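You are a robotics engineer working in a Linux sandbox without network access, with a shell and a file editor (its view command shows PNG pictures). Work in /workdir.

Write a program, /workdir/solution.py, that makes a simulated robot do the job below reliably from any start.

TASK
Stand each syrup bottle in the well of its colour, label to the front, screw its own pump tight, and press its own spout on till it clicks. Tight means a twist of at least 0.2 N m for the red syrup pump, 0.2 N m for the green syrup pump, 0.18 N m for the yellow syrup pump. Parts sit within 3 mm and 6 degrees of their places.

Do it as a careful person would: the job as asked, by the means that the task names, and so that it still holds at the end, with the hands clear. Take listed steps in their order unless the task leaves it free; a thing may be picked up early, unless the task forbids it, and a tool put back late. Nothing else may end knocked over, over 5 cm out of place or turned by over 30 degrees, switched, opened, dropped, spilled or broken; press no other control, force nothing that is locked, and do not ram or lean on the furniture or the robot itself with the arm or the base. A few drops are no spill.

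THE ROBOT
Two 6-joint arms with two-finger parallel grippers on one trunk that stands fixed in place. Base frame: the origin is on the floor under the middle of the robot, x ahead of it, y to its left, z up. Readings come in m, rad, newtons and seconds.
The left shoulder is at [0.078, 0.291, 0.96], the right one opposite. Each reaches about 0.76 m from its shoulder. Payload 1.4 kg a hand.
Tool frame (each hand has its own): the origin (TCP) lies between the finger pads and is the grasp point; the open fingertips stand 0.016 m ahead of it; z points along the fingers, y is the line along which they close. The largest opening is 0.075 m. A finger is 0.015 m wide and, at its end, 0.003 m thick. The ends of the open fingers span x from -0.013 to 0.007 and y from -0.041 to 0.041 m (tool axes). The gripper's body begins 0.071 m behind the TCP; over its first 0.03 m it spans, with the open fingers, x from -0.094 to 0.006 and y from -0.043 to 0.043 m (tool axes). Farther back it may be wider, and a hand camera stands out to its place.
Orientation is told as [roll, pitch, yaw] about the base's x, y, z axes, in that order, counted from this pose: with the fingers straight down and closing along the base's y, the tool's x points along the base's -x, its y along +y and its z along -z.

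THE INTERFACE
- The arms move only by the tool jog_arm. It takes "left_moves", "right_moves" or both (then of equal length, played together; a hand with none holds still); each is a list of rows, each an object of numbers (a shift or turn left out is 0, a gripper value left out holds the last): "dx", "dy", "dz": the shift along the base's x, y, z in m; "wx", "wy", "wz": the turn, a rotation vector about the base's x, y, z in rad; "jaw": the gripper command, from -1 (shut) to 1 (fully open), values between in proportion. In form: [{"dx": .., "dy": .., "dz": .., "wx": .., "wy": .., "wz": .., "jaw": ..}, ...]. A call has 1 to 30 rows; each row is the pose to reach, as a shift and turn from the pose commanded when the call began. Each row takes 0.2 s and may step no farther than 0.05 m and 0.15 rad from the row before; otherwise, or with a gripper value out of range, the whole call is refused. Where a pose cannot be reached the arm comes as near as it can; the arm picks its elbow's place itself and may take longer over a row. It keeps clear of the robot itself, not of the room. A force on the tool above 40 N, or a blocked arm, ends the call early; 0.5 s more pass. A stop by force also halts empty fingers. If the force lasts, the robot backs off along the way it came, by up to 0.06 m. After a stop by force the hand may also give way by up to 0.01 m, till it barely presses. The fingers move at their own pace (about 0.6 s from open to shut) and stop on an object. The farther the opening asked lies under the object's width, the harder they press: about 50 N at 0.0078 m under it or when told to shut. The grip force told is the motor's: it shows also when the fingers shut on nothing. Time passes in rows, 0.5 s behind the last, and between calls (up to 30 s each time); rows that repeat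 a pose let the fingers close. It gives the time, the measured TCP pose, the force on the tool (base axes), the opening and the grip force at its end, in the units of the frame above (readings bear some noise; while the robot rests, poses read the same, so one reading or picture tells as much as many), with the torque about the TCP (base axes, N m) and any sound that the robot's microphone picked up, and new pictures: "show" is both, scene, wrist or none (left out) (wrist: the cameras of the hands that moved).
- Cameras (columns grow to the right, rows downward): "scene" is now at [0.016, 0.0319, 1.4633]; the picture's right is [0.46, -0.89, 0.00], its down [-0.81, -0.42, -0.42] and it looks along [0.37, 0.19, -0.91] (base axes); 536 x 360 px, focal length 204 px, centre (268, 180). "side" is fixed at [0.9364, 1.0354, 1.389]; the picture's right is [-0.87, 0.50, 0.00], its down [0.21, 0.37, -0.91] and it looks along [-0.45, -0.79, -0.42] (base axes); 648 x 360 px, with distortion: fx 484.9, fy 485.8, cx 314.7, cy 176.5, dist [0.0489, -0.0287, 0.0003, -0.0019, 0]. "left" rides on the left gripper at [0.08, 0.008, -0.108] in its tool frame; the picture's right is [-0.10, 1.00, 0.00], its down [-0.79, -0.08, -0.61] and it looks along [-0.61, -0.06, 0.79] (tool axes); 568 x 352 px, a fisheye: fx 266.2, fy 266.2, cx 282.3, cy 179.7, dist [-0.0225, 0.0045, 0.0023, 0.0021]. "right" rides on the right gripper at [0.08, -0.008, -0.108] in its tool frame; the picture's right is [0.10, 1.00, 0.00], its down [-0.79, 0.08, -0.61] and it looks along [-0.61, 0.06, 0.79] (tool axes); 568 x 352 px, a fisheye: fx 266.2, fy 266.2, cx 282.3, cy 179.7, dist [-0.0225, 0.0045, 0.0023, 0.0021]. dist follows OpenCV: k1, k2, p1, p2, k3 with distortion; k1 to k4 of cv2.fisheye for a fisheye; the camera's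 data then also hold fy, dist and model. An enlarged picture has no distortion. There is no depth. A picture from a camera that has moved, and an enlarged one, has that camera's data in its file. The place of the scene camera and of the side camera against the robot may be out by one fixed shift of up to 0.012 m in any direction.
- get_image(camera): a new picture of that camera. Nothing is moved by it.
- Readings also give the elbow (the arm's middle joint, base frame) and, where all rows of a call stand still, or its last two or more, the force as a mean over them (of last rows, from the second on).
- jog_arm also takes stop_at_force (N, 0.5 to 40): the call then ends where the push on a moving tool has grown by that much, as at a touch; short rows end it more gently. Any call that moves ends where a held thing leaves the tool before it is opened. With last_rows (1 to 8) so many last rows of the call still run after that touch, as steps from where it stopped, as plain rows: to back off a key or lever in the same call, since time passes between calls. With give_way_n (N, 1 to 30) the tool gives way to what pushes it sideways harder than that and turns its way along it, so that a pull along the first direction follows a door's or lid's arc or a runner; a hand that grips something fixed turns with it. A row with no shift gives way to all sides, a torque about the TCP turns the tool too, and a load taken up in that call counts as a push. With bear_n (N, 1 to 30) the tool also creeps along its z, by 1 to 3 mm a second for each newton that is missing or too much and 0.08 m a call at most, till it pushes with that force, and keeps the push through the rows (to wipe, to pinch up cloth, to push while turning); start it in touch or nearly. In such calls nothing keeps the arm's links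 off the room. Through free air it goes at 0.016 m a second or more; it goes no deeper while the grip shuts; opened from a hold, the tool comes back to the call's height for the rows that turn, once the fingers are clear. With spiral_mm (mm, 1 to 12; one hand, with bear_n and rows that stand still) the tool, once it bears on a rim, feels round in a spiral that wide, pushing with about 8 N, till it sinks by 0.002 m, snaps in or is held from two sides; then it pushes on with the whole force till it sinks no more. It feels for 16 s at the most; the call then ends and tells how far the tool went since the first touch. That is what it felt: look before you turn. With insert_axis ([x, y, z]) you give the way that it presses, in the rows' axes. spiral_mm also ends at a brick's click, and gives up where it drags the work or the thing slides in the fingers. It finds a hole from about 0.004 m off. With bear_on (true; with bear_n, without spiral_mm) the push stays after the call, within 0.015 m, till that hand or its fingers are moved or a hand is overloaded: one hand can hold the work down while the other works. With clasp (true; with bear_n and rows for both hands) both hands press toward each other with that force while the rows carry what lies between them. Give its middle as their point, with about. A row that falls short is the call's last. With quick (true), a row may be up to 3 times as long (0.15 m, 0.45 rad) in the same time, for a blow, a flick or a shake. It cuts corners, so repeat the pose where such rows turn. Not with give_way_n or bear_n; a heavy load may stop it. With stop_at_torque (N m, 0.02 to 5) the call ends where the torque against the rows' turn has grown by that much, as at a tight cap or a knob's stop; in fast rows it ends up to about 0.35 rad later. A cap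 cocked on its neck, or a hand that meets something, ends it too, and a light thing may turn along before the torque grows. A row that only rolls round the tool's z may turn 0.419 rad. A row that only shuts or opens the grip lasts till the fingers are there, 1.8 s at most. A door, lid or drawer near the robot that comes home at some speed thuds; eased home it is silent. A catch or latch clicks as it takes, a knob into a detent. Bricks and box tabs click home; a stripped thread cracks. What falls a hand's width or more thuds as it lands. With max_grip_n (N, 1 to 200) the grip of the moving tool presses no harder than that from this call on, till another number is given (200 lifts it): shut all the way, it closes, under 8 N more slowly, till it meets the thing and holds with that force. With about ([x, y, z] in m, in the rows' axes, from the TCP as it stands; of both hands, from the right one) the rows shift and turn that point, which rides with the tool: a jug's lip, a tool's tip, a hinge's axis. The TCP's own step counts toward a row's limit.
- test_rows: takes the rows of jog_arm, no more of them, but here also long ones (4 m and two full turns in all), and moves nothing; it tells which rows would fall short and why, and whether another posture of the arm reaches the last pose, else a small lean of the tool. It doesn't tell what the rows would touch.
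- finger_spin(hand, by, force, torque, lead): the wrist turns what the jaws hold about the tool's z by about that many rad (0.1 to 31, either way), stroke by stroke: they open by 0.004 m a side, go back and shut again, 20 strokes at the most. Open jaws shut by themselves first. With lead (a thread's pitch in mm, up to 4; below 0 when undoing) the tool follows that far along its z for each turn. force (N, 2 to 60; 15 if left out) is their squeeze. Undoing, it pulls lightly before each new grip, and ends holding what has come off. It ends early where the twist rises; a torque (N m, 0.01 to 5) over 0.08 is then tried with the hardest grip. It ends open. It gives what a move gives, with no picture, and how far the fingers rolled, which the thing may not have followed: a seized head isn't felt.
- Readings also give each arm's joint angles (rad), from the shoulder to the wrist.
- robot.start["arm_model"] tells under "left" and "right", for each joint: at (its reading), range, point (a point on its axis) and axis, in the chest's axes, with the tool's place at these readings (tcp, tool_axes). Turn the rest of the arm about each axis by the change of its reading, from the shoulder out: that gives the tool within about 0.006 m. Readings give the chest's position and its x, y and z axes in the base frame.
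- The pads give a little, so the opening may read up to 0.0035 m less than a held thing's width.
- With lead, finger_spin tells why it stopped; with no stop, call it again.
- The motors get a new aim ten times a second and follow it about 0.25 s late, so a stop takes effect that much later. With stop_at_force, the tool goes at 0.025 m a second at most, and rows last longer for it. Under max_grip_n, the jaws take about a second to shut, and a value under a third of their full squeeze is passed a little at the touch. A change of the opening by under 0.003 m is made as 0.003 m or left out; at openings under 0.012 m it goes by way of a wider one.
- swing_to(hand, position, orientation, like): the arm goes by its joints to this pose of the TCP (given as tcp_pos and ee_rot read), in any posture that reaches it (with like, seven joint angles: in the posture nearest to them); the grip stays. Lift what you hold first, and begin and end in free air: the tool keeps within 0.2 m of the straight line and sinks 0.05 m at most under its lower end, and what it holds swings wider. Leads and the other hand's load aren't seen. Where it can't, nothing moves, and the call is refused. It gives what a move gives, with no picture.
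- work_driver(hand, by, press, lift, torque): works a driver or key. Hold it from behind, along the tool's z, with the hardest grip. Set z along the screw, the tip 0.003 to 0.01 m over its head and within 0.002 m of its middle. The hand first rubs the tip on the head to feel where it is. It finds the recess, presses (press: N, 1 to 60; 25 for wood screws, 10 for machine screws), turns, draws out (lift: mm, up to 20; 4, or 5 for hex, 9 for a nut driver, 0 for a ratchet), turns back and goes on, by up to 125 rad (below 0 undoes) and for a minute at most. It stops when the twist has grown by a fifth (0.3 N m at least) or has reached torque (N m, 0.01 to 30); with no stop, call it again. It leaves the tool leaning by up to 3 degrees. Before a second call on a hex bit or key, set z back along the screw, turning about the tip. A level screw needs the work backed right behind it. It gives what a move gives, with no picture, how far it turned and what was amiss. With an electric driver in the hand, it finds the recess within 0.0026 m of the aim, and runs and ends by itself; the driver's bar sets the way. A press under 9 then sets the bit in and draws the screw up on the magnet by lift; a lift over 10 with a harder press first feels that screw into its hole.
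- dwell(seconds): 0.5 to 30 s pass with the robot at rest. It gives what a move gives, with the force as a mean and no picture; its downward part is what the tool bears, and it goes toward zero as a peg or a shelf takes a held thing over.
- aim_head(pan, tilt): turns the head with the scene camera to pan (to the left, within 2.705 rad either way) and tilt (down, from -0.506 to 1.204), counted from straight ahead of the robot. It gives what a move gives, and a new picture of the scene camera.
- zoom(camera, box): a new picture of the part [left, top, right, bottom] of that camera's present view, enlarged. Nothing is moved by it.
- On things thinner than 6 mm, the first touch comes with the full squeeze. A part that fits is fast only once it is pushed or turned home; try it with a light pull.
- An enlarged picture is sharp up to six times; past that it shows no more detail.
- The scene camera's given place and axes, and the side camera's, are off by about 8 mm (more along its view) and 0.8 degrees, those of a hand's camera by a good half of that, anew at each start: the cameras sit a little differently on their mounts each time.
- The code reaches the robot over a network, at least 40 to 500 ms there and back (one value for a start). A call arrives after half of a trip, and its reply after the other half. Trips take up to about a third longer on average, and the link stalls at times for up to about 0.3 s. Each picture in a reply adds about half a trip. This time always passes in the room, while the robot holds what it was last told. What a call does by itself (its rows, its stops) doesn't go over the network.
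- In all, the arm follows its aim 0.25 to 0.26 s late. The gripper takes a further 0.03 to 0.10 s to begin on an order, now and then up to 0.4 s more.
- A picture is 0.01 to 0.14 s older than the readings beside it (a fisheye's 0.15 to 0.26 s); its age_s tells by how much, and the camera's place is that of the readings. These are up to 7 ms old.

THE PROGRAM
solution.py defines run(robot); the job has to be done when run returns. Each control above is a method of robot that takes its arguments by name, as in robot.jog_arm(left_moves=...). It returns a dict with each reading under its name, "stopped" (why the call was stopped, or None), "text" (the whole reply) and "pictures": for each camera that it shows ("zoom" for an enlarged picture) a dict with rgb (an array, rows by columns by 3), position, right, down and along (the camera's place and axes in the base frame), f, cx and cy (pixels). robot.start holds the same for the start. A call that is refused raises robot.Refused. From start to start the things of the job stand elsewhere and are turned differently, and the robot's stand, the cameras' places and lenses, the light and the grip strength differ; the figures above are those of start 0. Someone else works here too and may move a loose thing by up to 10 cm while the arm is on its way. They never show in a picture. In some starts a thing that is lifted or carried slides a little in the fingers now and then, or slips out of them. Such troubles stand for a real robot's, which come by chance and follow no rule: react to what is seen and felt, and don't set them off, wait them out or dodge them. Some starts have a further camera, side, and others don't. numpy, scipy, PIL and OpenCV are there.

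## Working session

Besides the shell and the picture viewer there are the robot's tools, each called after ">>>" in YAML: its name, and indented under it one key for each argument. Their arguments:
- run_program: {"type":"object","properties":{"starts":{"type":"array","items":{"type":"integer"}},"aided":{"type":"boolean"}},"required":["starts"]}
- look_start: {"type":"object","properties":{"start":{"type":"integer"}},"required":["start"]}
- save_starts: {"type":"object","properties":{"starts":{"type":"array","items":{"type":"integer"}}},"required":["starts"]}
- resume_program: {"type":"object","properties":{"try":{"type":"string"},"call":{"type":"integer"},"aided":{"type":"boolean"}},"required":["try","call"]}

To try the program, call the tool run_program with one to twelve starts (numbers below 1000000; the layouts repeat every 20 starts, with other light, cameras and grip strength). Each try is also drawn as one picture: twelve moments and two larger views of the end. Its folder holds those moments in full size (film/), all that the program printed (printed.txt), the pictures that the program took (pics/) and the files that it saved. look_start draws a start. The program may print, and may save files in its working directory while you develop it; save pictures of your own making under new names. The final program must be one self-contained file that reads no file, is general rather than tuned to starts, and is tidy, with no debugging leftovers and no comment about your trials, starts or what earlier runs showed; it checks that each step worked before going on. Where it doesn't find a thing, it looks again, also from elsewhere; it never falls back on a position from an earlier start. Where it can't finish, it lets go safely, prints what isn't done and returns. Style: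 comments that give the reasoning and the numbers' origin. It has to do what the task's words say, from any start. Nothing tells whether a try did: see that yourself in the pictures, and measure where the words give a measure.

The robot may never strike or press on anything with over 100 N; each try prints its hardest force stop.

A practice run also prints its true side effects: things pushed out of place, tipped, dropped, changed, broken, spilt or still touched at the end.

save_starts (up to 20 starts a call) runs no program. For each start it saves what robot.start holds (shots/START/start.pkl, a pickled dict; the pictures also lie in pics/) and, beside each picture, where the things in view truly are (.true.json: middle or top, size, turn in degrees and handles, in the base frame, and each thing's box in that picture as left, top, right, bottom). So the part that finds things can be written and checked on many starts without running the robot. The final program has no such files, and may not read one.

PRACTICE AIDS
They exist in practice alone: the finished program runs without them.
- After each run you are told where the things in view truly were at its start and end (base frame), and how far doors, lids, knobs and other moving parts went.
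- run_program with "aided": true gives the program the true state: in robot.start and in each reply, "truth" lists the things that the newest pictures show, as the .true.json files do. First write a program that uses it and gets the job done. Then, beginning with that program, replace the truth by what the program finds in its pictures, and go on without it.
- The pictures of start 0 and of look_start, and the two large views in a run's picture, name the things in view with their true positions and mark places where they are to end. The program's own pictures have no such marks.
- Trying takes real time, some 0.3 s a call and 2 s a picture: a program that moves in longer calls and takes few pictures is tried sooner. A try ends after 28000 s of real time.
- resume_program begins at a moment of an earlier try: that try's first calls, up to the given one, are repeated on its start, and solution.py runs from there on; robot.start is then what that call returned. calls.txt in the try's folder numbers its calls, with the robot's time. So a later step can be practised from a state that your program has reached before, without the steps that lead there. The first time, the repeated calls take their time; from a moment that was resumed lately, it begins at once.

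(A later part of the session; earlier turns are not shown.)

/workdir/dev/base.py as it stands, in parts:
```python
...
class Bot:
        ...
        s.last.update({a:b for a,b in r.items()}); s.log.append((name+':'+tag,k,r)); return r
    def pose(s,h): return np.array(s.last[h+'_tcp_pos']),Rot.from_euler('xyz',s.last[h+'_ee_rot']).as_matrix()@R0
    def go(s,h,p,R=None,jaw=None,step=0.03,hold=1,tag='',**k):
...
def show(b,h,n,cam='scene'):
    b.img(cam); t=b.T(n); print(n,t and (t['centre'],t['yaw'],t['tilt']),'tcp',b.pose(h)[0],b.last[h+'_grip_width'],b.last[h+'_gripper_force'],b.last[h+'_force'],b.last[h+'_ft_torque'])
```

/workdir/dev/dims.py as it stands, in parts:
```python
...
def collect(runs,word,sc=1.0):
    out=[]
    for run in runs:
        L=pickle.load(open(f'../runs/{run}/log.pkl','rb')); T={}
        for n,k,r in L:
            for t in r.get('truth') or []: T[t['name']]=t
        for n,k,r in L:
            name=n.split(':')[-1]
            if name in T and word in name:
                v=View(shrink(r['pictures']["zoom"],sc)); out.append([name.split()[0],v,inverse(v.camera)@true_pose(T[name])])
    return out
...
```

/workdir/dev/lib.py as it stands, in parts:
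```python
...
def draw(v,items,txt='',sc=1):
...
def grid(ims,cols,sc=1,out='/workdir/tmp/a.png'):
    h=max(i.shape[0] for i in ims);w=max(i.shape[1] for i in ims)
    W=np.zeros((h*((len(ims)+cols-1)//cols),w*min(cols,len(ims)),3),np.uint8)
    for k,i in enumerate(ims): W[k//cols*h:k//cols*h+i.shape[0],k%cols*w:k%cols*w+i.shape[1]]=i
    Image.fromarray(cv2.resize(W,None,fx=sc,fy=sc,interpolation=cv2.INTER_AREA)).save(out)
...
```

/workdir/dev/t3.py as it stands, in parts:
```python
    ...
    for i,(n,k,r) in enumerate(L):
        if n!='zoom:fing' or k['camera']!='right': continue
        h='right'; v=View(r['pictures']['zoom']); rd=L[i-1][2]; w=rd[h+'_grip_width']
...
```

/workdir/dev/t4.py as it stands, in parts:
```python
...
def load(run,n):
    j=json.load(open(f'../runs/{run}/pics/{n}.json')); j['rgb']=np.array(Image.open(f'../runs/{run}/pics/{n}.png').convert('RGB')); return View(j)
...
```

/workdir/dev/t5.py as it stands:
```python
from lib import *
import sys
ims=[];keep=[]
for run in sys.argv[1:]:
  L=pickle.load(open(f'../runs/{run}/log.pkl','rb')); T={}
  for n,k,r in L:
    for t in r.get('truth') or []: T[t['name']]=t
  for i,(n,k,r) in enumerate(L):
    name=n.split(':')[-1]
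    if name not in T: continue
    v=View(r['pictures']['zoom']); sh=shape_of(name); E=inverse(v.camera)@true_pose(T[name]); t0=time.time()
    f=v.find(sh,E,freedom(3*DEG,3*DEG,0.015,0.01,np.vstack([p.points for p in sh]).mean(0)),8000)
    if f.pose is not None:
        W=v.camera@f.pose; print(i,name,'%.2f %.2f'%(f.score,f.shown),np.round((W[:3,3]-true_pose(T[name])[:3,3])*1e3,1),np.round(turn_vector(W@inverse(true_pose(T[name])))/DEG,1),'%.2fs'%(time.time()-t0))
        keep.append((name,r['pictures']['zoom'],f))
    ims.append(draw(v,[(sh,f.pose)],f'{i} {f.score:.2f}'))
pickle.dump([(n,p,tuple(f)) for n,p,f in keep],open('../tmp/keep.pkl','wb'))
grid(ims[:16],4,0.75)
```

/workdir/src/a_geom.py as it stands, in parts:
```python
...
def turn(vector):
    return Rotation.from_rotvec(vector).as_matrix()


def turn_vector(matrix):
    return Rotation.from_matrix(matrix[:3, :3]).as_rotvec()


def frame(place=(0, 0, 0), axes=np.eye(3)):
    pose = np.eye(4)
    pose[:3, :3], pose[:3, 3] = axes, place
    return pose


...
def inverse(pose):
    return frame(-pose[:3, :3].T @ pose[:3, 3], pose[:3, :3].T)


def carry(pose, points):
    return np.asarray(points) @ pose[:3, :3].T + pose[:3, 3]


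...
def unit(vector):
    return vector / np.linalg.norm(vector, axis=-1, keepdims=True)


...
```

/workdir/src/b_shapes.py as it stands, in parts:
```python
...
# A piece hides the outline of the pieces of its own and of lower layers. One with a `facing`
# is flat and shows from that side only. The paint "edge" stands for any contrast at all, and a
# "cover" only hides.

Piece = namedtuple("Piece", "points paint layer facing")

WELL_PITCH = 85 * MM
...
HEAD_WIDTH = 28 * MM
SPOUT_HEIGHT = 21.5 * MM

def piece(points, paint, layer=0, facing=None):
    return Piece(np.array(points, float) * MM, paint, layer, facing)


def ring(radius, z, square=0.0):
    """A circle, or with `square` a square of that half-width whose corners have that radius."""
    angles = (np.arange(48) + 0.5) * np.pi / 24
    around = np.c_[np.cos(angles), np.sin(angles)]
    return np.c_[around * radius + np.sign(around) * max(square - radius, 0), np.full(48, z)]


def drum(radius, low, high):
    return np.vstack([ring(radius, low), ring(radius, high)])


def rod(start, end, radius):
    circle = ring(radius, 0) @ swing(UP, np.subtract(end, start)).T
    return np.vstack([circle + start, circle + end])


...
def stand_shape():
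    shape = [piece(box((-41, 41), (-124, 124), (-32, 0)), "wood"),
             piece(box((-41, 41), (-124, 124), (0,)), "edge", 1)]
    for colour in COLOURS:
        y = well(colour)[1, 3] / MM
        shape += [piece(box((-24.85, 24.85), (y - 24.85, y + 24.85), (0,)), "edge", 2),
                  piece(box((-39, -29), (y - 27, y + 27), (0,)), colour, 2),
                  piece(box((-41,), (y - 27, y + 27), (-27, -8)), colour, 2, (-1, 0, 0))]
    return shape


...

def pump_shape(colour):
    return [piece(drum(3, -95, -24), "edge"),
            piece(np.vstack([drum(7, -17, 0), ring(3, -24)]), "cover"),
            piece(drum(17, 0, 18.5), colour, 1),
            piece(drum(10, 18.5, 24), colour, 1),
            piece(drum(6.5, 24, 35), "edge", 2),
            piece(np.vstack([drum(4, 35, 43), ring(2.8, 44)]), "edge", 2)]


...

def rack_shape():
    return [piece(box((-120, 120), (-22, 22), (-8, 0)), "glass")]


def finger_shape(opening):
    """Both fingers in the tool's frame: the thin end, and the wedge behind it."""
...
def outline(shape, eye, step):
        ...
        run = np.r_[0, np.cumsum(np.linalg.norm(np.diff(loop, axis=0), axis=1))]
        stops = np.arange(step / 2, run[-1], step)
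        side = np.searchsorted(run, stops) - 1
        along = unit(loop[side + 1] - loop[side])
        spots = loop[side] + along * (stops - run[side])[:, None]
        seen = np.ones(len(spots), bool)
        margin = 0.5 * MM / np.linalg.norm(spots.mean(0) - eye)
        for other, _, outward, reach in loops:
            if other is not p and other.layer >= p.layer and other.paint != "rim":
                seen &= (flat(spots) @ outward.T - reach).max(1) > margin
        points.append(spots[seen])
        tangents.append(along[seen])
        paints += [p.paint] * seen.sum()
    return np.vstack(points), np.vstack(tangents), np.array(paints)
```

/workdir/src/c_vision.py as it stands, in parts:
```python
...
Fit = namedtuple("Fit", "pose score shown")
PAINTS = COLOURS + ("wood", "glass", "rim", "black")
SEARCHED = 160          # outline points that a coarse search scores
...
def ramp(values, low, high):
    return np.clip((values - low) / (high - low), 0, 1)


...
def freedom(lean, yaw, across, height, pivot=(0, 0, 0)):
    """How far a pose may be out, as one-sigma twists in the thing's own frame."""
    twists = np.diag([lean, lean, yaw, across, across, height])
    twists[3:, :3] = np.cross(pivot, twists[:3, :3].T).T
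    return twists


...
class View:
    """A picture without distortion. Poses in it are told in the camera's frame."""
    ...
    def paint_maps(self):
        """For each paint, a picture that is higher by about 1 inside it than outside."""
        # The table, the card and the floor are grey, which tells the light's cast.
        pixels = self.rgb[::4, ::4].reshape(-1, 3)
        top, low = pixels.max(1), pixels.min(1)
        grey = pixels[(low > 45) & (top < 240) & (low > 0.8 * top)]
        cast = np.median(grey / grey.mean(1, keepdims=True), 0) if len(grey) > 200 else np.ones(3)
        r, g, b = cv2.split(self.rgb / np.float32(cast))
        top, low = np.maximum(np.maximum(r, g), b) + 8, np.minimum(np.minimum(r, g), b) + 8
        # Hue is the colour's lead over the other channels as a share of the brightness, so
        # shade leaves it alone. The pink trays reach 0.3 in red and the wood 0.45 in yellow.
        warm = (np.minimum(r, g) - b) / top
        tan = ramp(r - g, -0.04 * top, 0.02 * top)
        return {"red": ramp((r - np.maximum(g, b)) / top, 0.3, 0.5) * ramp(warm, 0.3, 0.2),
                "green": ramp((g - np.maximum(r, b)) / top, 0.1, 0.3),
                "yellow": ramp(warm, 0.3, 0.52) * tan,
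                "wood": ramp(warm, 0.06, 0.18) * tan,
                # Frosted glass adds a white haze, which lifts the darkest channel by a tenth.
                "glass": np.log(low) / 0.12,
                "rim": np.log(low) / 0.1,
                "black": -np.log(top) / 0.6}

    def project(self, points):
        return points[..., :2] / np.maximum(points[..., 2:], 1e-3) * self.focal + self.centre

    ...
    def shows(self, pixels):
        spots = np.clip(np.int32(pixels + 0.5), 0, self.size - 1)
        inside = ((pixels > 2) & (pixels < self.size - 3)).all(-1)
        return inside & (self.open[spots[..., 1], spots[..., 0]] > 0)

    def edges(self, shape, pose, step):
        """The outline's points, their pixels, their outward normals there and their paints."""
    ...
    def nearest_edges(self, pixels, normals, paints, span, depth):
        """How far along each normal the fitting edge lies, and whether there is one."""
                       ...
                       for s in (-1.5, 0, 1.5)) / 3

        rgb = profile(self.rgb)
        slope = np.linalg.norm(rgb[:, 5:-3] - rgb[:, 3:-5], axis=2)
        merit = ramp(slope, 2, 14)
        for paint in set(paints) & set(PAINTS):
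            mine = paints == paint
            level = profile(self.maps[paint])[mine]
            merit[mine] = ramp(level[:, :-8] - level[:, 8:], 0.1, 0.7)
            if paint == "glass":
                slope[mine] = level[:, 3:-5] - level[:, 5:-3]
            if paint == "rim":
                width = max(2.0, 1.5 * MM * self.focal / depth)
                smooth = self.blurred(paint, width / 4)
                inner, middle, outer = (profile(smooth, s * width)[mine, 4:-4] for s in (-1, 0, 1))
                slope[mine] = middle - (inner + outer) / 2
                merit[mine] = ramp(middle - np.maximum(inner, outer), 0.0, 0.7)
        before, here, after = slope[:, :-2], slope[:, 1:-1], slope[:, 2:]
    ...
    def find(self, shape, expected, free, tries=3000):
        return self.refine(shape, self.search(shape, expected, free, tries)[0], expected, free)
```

View /workdir/tmp/d.png

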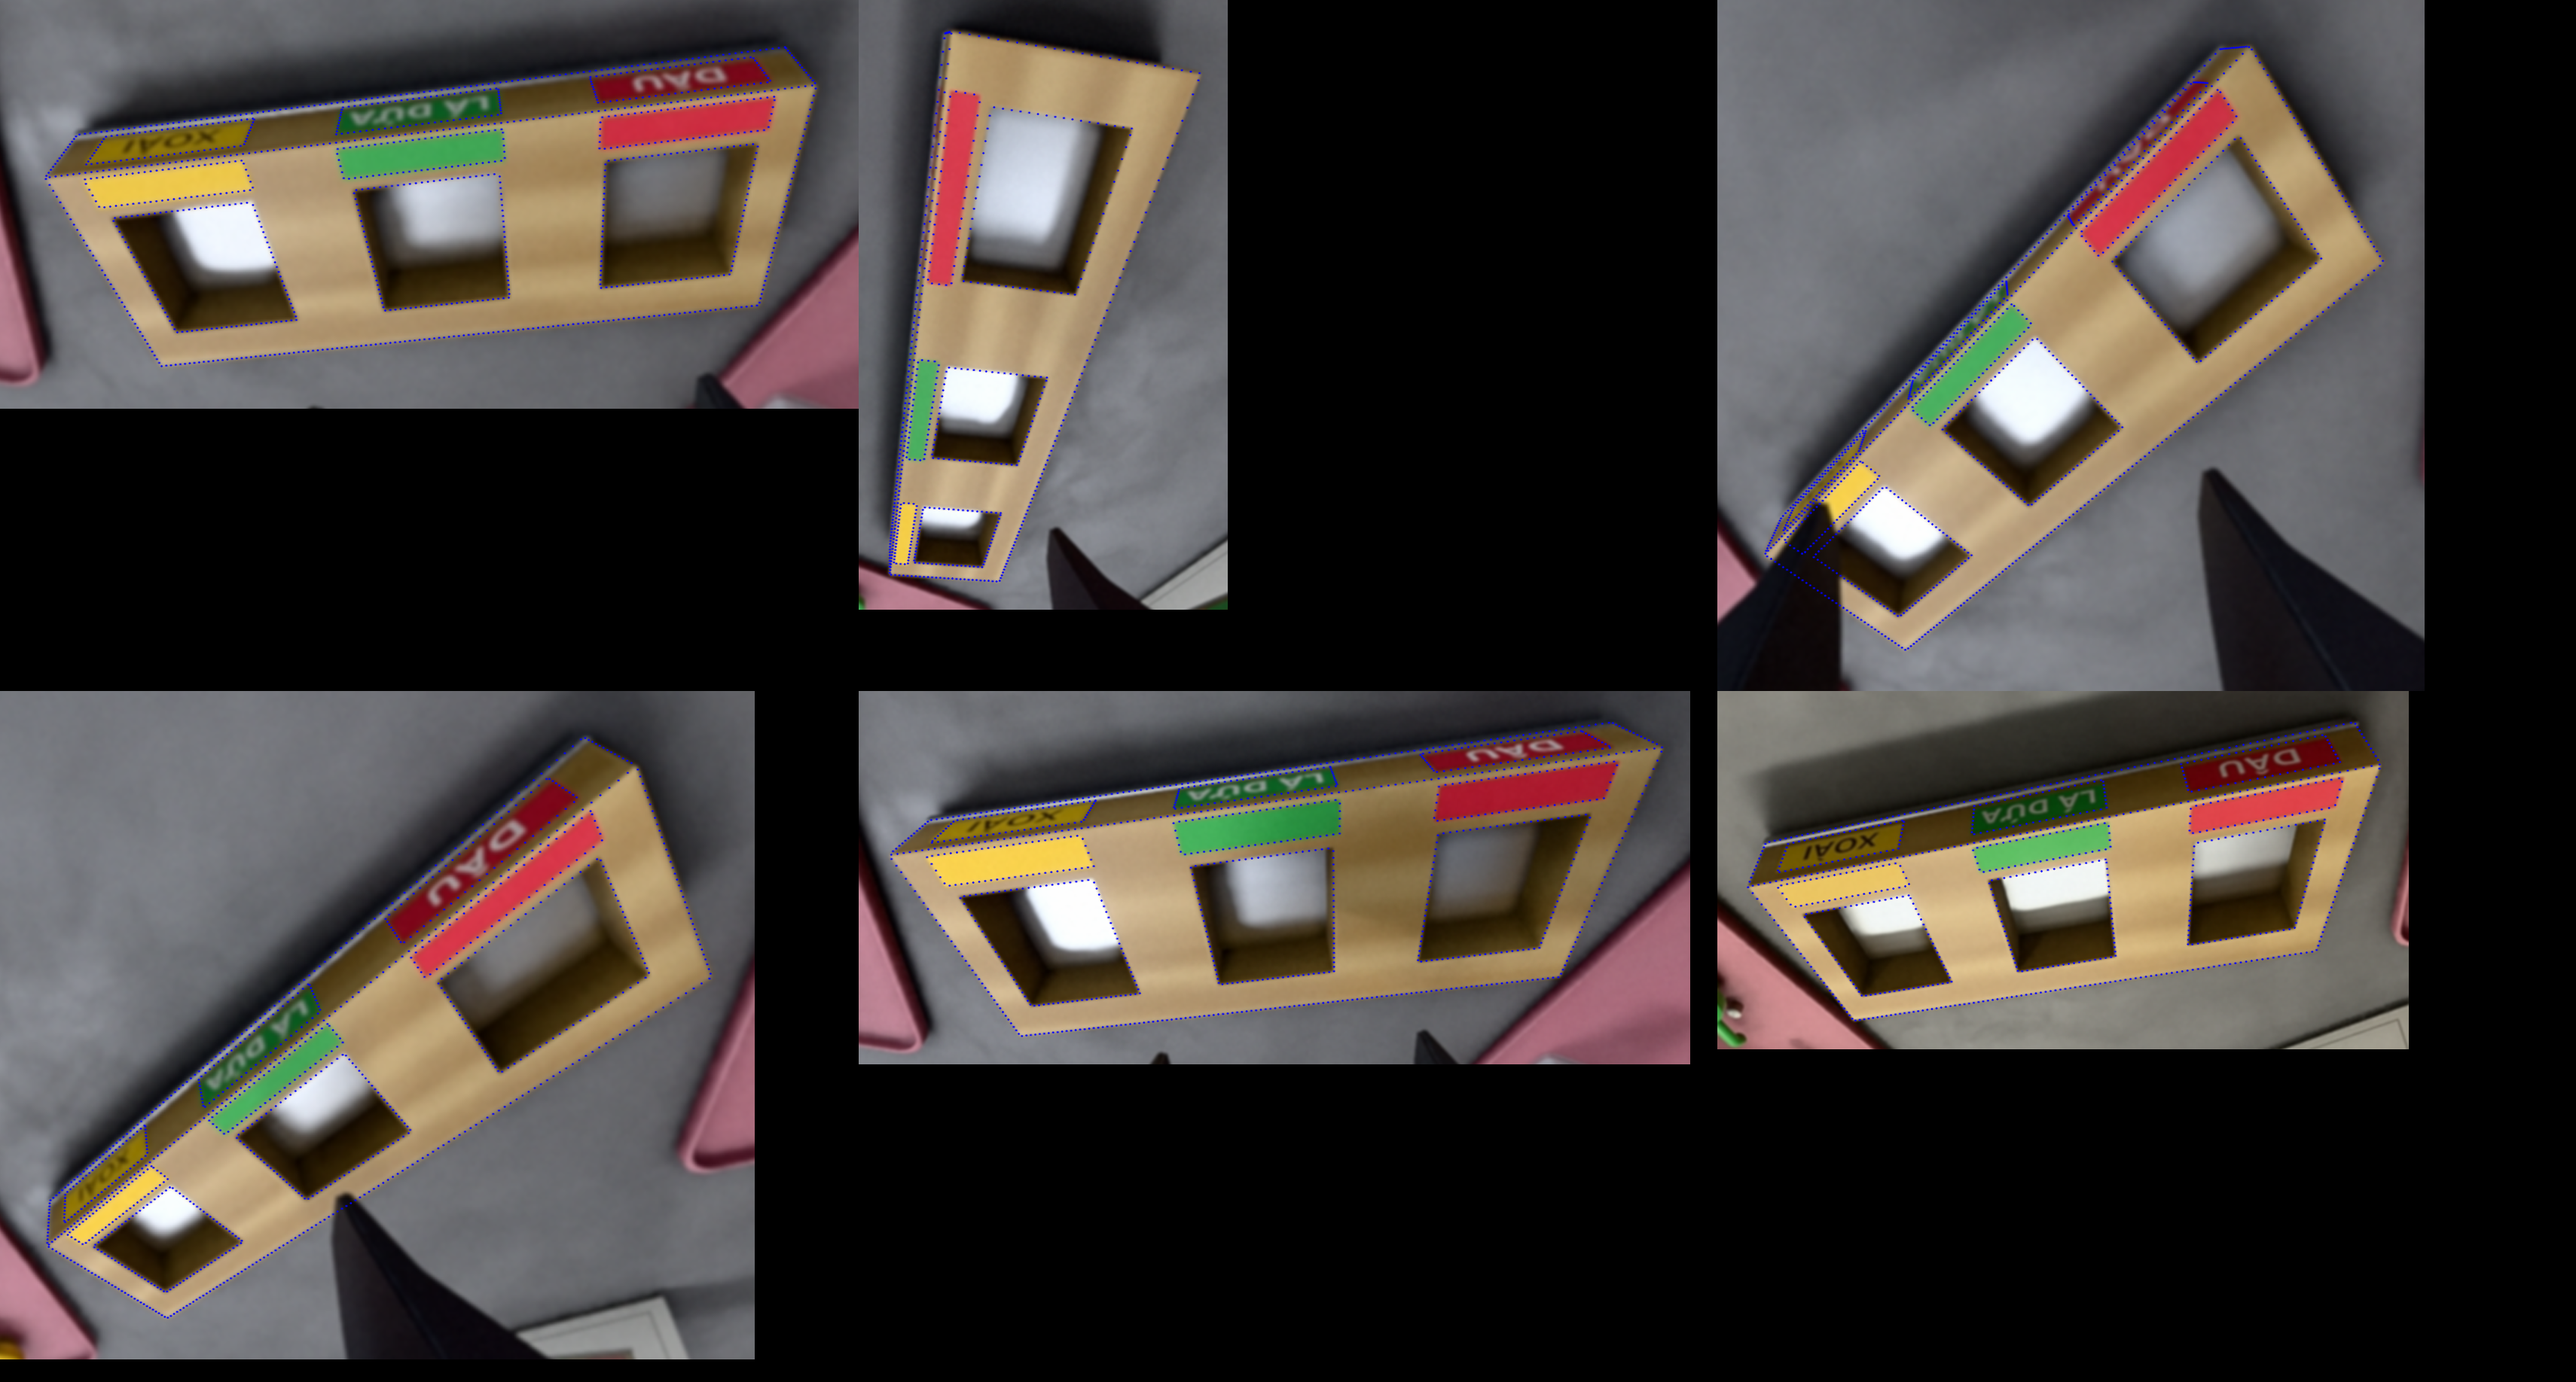

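```bash
cd /workdir; python3 - <<'E'
s=open('src/b_shapes.py').read()
a=s.index('def pump_shape'); b=s.index('def rack_shape')
s=s[:a]+'''def pump_shape(colour, tube=False):
    shape = [piece(drum(17, 0, 18.2), colour, 1),
             piece(drum(10, 18.2, 24), colour, 1),
             piece(ring(17, 18.2), "edge", 2),
             piece(drum(6.5, 24, 34.5), "white", 2),
             piece(np.vstack([drum(4, 34.5, 42.5), ring(2.8, 44)]), "white", 2)]
    if tube:
        shape += [piece(drum(3, -95, -24), "white"),
                  piece(np.vstack([drum(7, -17, 0), ring(3, -24)]), "cover")]
    return shape


def spout_shape(colour):
    return [piece(drum(8.2, 0, 10.5), colour),
            piece(np.vstack([drum(14, 10.5, 19.5), ring(12, 22)]), colour),
            piece(ring(12, 22), "edge", 1),
            piece(rod((-12, 0, 15.4), (-34.4, 0, 15.4), 3.6), colour),
            piece(rod((-34.4, 0, 15.4), (-39.4, 0, 8), 3.6), colour)]


'''+s[b:]
s=s.replace('other.paint != "rim"','other.paint not in LINES')
s=s.replace('(-124, 124), (-32, 0)), "wood"','(-124, 124), (-31, 0)), "wood"').replace('(-27, -8)), colour','(-26.2, -6)), colour')
s=s.replace('SPOUT_HEIGHT = 21.5 * MM','SPOUT_HEIGHT = 22 * MM')
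s=s.replace('''is flat and shows from that side only. The paint "edge" stands for any contrast at all, and a
# "cover" only hides.

Piece = namedtuple("Piece", "points paint layer facing")
''','''is flat and shows from that side only. A "cover" only hides. Two paints are mere lines, which
# hide nothing: "edge" stands for any contrast at all, and "rim" for a thin bright line.

Piece = namedtuple("Piece", "points paint layer facing")
LINES = ("edge", "rim")
''')
open('src/b_shapes.py','w').write(s)
s=open('src/c_vision.py').read()
s=s.replace('("wood", "glass", "rim", "black")','("wood", "glass", "rim", "white", "black")')
s=s.replace('''                "black":''','''                "white": np.log(low) / 0.5,
                "black":''')
s=s.replace('''            merit[mine] = ramp(level[:, :-8] - level[:, 8:], 0.1, 0.7)
''','''            # A white part in shade may also be darker than what lies behind it.
            merit[mine] = np.maximum(ramp(level[:, :-8] - level[:, 8:], 0.1, 0.7),
                                     merit[mine] * 0.6 * (paint == "white"))
''')
open('src/c_vision.py','w').write(s)
E
cd dev; python3 t5.py 009_start14; cat e4.py; cat > d5.py <<'E'
from dims import *
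ims=[]
for run in ('007_start7','007_start5'):
    L=pickle.load(open(f'../runs/{run}/log.pkl','rb')); last={}
    for n,k,r in L:
        last.update(r)
        if n.startswith('zoom'):
            h=k['camera']; v=View(r['pictures']['zoom'])
            T=frame(last[h+'_tcp_pos'],Rotation.from_euler('xyz',last[h+'_ee_rot']).as_matrix()@np.diag([-1.,1,-1]))
            E=inverse(v.camera)@T; w=last[h+'_grip_width']; sh=finger_shape(w)
            f=v.find(sh,E,freedom(0.6*DEG,0.6*DEG,0.004,0.004,inverse(E)[:3,3]))
            print(run,h,w,k['box'],v.focal,f.score,f.shown,(inverse(E)@f.pose)[:3,3]*1e3,turn_vector(inverse(E)@f.pose)/DEG)
            ims.append(draw(v,[(sh,f.pose)]))
grid(ims[:12],4,0.8)
E
python3 d5.py
```

```text
9 red syrup bottle 0.84 1.00 [-0.6 -0.7  3.8] [ 0.3  0.5 -2.5] 0.23s
11 red syrup bottle 0.96 1.00 [-2.7 -3.5  5. ] [-0.6  0.4 -3.3] 0.17s
13 red syrup bottle 0.89 1.00 [-3.3 -3.8  4. ] [-0.4  1.5 -1.5] 0.17s
15 yellow syrup bottle 0.73 1.00 [-2.2 -4.9  4.6] [-0.9  0.8 -3.2] 0.19s
17 yellow syrup bottle 1.00 1.00 [ 0.  -1.1  3.2] [ 0.6  0.8 -1.8] 0.17s
19 green syrup bottle 1.00 1.00 [-5.3 -1.8  2. ] [ 0.4  1.2 -2.6] 0.17s
21 syrup stand 0.76 1.00 [-2.   0.3  3.8] [ 0.1  0.8 -2. ] 0.23s
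24 green syrup pump 0.91 1.00 [-0.5  1.7 -9.6] [-0.2  4.2  0.4] 0.12s
26 red syrup pump 0.87 1.00 [ -2.4   1.4 -11. ] [ 0.3  4.6 -0.4] 0.13s
28 yellow syrup pump 0.69 1.00 [-7.4  3.3 -7.4] [-0.1  4.1 -0.6] 0.13s
30 yellow pump spout 0.82 0.65 [-26.6 -22.9 -32.2] [-2.4  5.2 -0.2] 0.09s
32 green pump spout 0.90 1.00 [-11.    8.2  -4.8] [-0.2  1.7 -1.6] 0.09s
34 red pump spout 0.78 1.00 [11.4 -4.  -8. ] [-0.3  1.2 -1.4] 0.10s
36 red pump spout 0.72 1.00 [20.3 -1.2 -8.2] [-0.1  1.9 -1.2] 0.09s
38 red pump spout 0.78 1.00 [  3.9 -10.8  -9.1] [-1.2  2.  -0.7] 0.10s
def exp(b):
    b.go('left',[0.30,0.42,1.0],hand_rot(0,0)); b.go('right',[0.36,-0.36,1.0],hand_rot(0,0))
    b.go('right',[0.40,-0.36,0.84],hand_rot(0,0))
    for j in (1,0.4,-0.2,-0.7):
        b.go('right',[0.40,-0.36,0.84],jaw=j,hold=4); b.zoom('right',[174,100,394,320],'fing')
    b.go('right',[0.36,-0.36,1.0],jaw=1)
    b.go('left',[0.36,0.30,0.98],hand_rot(0,0))
    for j in (1,0.4,-0.2,-0.7):
        b.go('left',[0.36,0.30,0.98],jaw=j,hold=4); b.zoom('left',[174,100,394,320],'fing')
    b.go('left',[0.33,0.12,0.93],hand_rot(0,0),jaw=1)
    b.go('right',[0.33,-0.06,0.97],hand_rot(90*D,55*D))
    b.zoom('right',[134,30,434,330],'other')
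007_start7 right 0.0752 [174, 100, 394, 320] 574.1 0.8127853881278538 0.6636363636363637 [ 5.9864 -2.73   -4.3373] [0.2561 0.175  0.4744]
007_start7 right 0.0528 [174, 100, 394, 320] 574.1 0.43617021276595747 0.8367952522255193 [ 5.5012 -3.0691 -1.9575] [-0.2247  0.5301 -0.982 ]
007_start7 right 0.03 [174, 100, 394, 320] 574.1 0.6484149855907781 0.9719887955182073 [ 6.9726 -2.9434 -7.7557] [ 0.0554 -0.86   -0.0886]
007_start7 right 0.0112 [174, 100, 394, 320] 574.1 0.5766016713091922 1.0 [ 7.2391 -2.9005 -8.0053] [ 0.0523 -0.9156  0.34  ]
007_start7 left 0.0752 [174, 100, 394, 320] 574.1 0.8235294117647058 0.6758409785932722 [ 6.4206  6.1243 -3.948 ] [-0.8836  0.3107 -0.4652]
007_start7 left 0.0528 [174, 100, 394, 320] 574.1 0.47619047619047616 0.8173652694610778 [ 6.5754  6.4611 -2.8571] [0.0865 0.745  1.2876]
007_start7 left 0.03 [174, 100, 394, 320] 574.1 0.6134969325153374 0.9314285714285714 [ 8.013   5.9925 -8.5831] [-0.4202 -1.0149 -0.1737]
007_start7 left 0.0112 [174, 100, 394, 320] 574.1 0.5549132947976878 1.0 [ 8.2083  6.3712 -8.859 ] [-0.3927 -1.0297  0.3765]
007_start7 right 0.0748 [134, 30, 434, 330] 383.9 0.4423963133640553 0.9774774774774775 [ 5.1233 -3.1288 -2.3196] [ 0.4945 -0.2591 -0.3173]
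007_start5 right 0.0751 [174, 100, 394, 320] 574.1 0.5630630630630631 0.6915887850467289 [ 0.5618  0.4696 -1.1175] [ 0.3217  0.4096 -0.5937]
007_start5 right 0.0531 [174, 100, 394, 320] 574.1 0.5972222222222222 0.8727272727272727 [ 0.5212  0.7101 -1.5416] [-0.5848 -0.0895 -1.1111]
007_start5 right 0.0299 [174, 100, 394, 320] 574.1 0.6286549707602339 1.0 [ 2.1849  0.6009 -6.337 ] [-0.1508 -1.1909 -0.3504]
007_start5 right 0.011 [174, 100, 394, 320] 574.1 0.5602240896358543 1.0 [ 2.7106  1.0803 -6.4081] [-0.3607 -1.0766 -0.9159]
007_start5 left 0.0751 [174, 100, 394, 320] 574.1 0.7793427230046949 0.7006578947368421 [-2.4806 -0.7253 -1.7539] [ 0.0081  0.4591 -0.4647]
007_start5 left 0.0531 [174, 100, 394, 320] 574.1 0.657243816254417 0.8984126984126984 [-2.6021 -0.4784 -1.5665] [0.3143 0.1183 0.4475]
007_start5 left 0.0299 [174, 100, 394, 320] 574.1 0.5666666666666667 1.0 [-0.5791 -0.4095 -6.8153] [ 0.2511 -1.0097 -0.0587]
007_start5 left 0.011 [174, 100, 394, 320] 574.1 0.5459770114942529 1.0 [-0.1587 -0.2452 -7.0428] [ 0.2661 -0.895   0.2062]
007_start5 right 0.0751 [134, 30, 434, 330] 383.9 0.3826086956521739 0.9787234042553191 [  3.5084   2.6769 -10.3261] [-0.9154 -0.2675  0.2837]
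```

View /workdir/tmp/a.png

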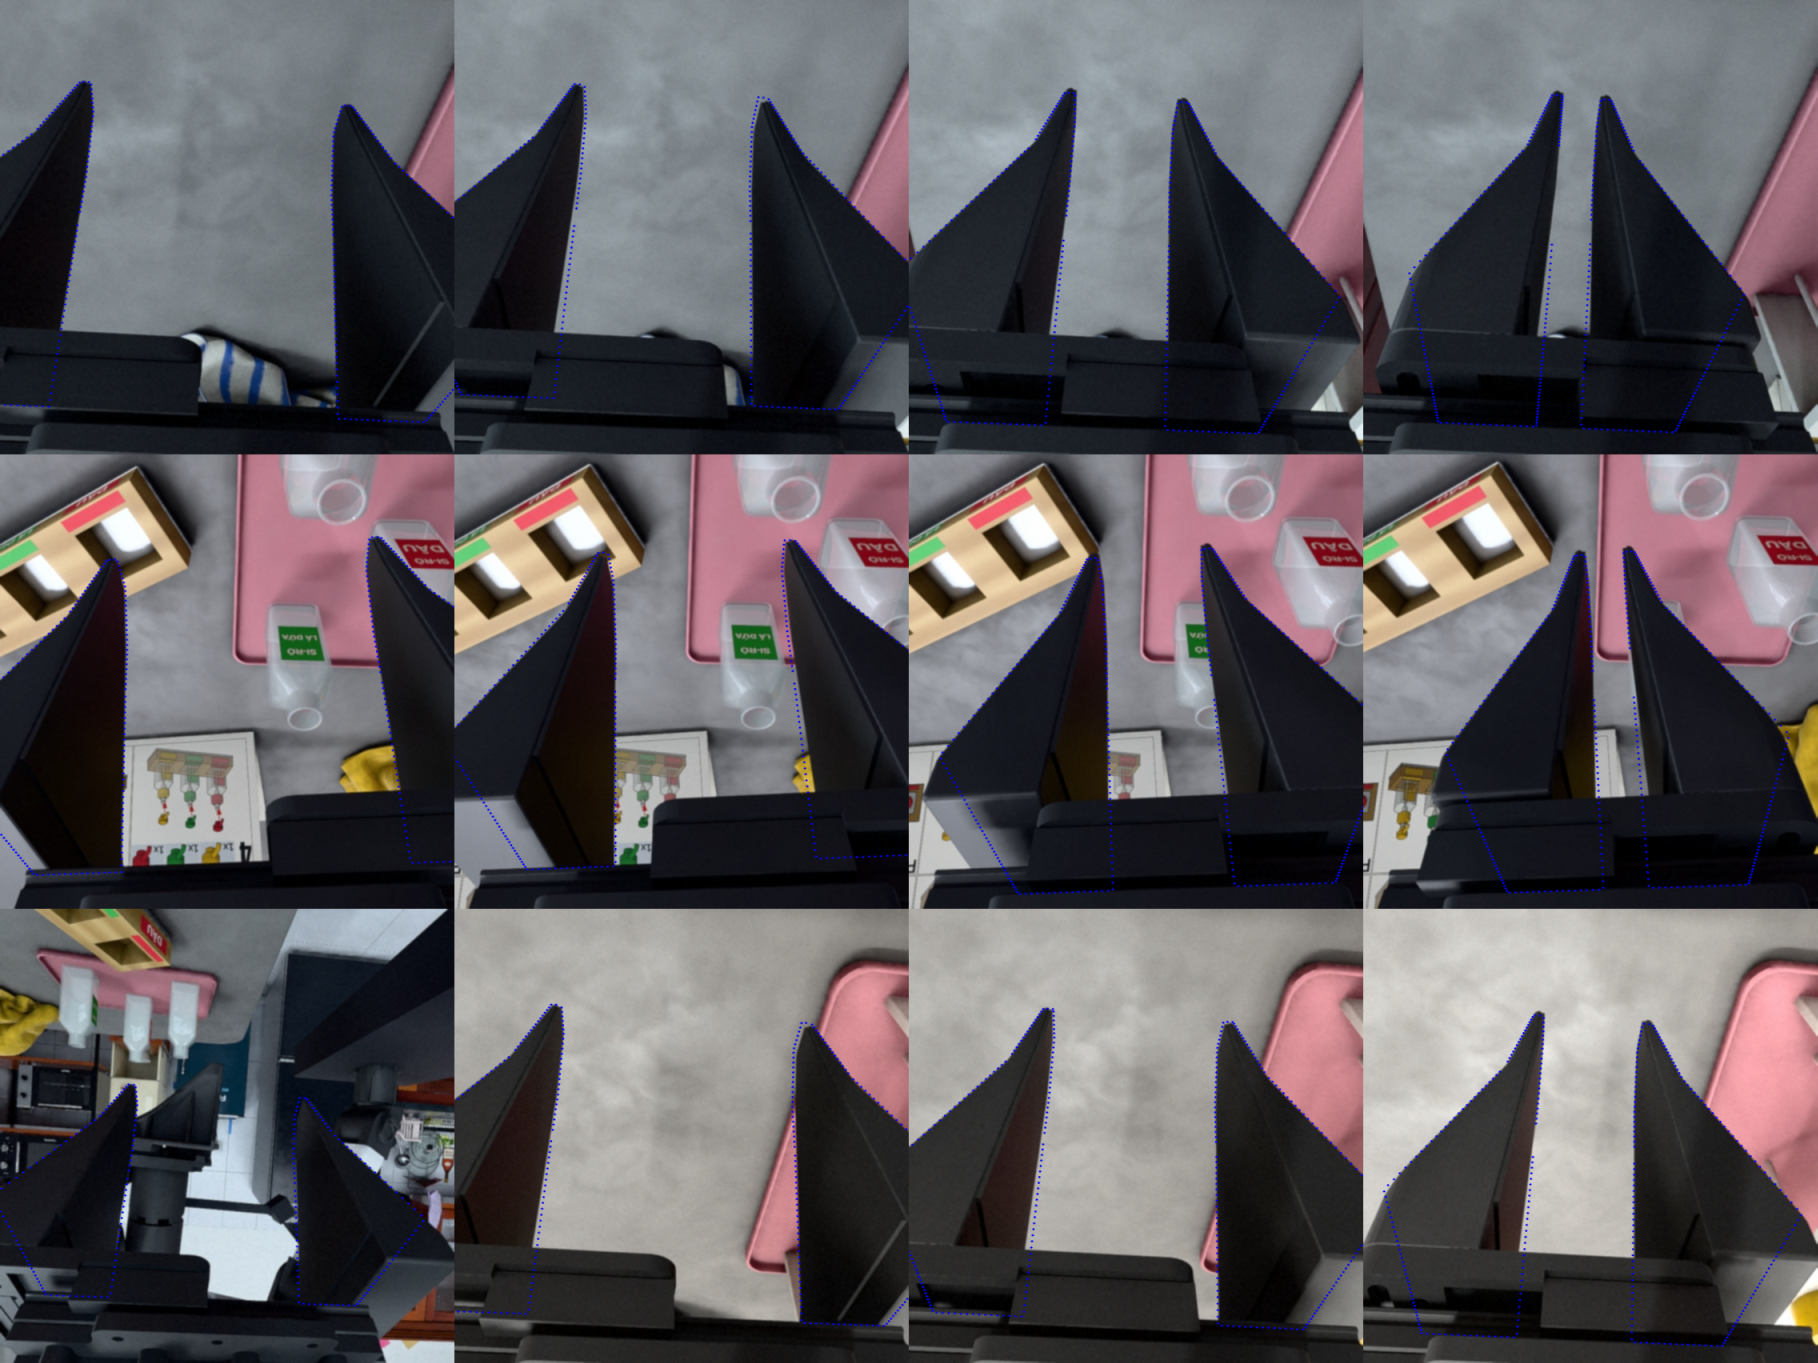

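```bash
cd /workdir/dev; cat > d6.py <<'E'
from dims import *
from scipy.optimize import least_squares
G=[]
for run in ('007_start7','007_start5','007_start2','007_start8'):
    L=pickle.load(open(f'../runs/{run}/log.pkl','rb')); last={}; g={'left':[],'right':[]}
    for n,k,r in L:
        last.update(r)
        if n=='zoom:fing':
            h=k['camera']; v=View(r['pictures']['zoom']); v.open[395:]=0
            T=frame(last[h+'_tcp_pos'],Rotation.from_euler('xyz',last[h+'_ee_rot']).as_matrix()@np.diag([-1.,1,-1]))
            g[h].append((v,inverse(v.camera)@T,last[h+'_grip_width']))
    G+=list(g.values())
names=dict(i0=0.2,t0=3,b0=-5.5,i1=0.3,z1=2,b1=-19,t1=5.3,i2=0.6,z2=-8,t2=7.3,b2=-25,i3=1.5,t3=24,b3=-52,f2=5,f3=5)
def make(x,w):
    P=dict(zip(names,x)); shape=[]
    for side in (-1,1):
        cut=lambda z,f,b,i,t: box((b,f),side*(w/MM/2+np.array([i,t])),(z,))
        knee=cut(P['z2'],P['f2'],P['b2'],P['i2'],P['t2'])
        shape+=[piece(np.vstack([cut(16,5,P['b0'],P['i0'],P['t0']),cut(P['z1'],4,P['b1'],P['i1'],4),knee]),'black'),piece(np.vstack([knee,cut(-50,P['f3'],P['b3'],P['i3'],P['t3'])]),'black')]
    return shape
x=np.array(list(names.values()),float); x0=x.copy()
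def mount(E,m): 
    c=inverse(E)[:3,3]; R=turn(m[3:]*DEG); return E@frame(c-R@c+m[:3]*MM,R)
M=[]
for g in G:
    v,E,w=g[1]; f=v.find(make(x,w),E,freedom(1e-4,1e-4,0.004,0.004)); M.append(np.r_[(inverse(E)@f.pose)[:3,3]*1e3,0,0,0])
M=np.array(M)
def sdist(v,sh,T,px):
    d=[]
    for p in sh:
        hull=cv2.convexHull(np.float32(v.project(carry(T,p.points))),returnPoints=False)[:,0]; c=v.project(carry(T,p.points))[np.r_[hull,hull[0]]]
        n=unit(np.diff(c,axis=0)@[[0,-1],[1,0]]+1e-12); d.append((px@n.T-(n*c[1:]).sum(1)).max(1))
    return np.min(d,0)
for span in (8,6,4,3):
    obs=[]
    for g,m in zip(G,M):
        for v,E,w in g:
            pts,px,nm,pa=v.edges(make(x,w),mount(E,m),2*MM); s=v.shows(px); px,nm,pa=px[s],nm[s],pa[s]
            off,found=v.nearest_edges(px,nm,pa,span,0.14); obs.append((px+nm*off[:,None])[found])
    def res(z):
        x=z[:len(x0)]; M=z[len(x0):].reshape(-1,6); r=[]; k=0
        for g,m in zip(G,M):
            for v,E,w in g: r.append(sdist(v,make(x,w),mount(E,m),obs[k])); k+=1
        r=np.concatenate(r); r=np.sign(r)*np.sqrt(np.log1p(r**2))
        return np.r_[r,(x-x0)/3,(M/[2,2,2,.25,.25,.25]).ravel()]
    o=least_squares(res,np.r_[x,M.ravel()],max_nfev=8,diff_step=None); x=o.x[:len(x0)]; M=o.x[len(x0):].reshape(-1,6)
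    print(span,np.sqrt(np.mean(o.fun**2)),dict(zip(names,np.round(x,1).tolist())),flush=True)
print(M,M.mean(0))
grid([draw(v,[(make(x,w),mount(E,m))])[60:420] for g,m in zip(G[:2],M) for v,E,w in g],4,0.8)
E
time python3 d6.py
```

```text
8 0.53324618513993 {'i0': 0.1, 't0': 2.9, 'b0': -6.0, 'i1': 0.1, 'z1': 2.2, 'b1': -18.4, 't1': 5.3, 'i2': 0.9, 'z2': -11.0, 't2': 7.7, 'b2': -30.8, 'i3': 3.0, 't3': 23.9, 'b3': -63.8, 'f2': 5.0, 'f3': 5.3}
6 0.5335640004850319 {'i0': 0.1, 't0': 2.8, 'b0': -6.1, 'i1': 0.1, 'z1': 2.4, 'b1': -18.3, 't1': 5.3, 'i2': 1.0, 'z2': -10.9, 't2': 7.7, 'b2': -30.9, 'i3': 2.9, 't3': 23.9, 'b3': -63.4, 'f2': 4.9, 'f3': 5.2}
4 0.5201871456162585 {'i0': 0.1, 't0': 2.8, 'b0': -6.1, 'i1': 0.1, 'z1': 2.3, 'b1': -18.4, 't1': 5.3, 'i2': 0.9, 'z2': -10.9, 't2': 7.7, 'b2': -30.8, 'i3': 2.9, 't3': 23.8, 'b3': -63.6, 'f2': 4.9, 'f3': 5.3}
3 0.5170129571117729 {'i0': 0.1, 't0': 2.8, 'b0': -6.1, 'i1': 0.1, 'z1': 2.2, 'b1': -18.4, 't1': 5.3, 'i2': 1.0, 'z2': -10.9, 't2': 7.7, 'b2': -30.8, 'i3': 2.9, 't3': 23.8, 'b3': -63.4, 'f2': 4.9, 'f3': 5.4}
[[ 6.7295  4.8916 -4.6162 -0.5649  0.0499 -0.1818]
 [ 6.0472 -2.3687 -4.7184  0.0775  0.126   0.195 ]
 [-2.6517 -0.2776 -2.2501  0.1818  0.2252 -0.048 ]
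 [ 1.8473  1.0304 -2.7212 -0.0083 -0.2837  0.0852]
 [ 4.1009  4.221  -2.6455  0.4594 -0.2804  0.4537]
 [-8.9598 -1.7073  5.2158  0.0649  0.1518 -0.1275]
 [-1.1413 -1.0762 -2.0341 -0.2188 -0.0775 -0.0512]
 [-3.6254 -1.9465  0.6869 -0.1342  0.1755 -0.1566]] [ 0.2933  0.3458 -1.6354 -0.0178  0.0109  0.0211]
real	0m20.669s
user	0m23.508s
sys	0m0.578s
```

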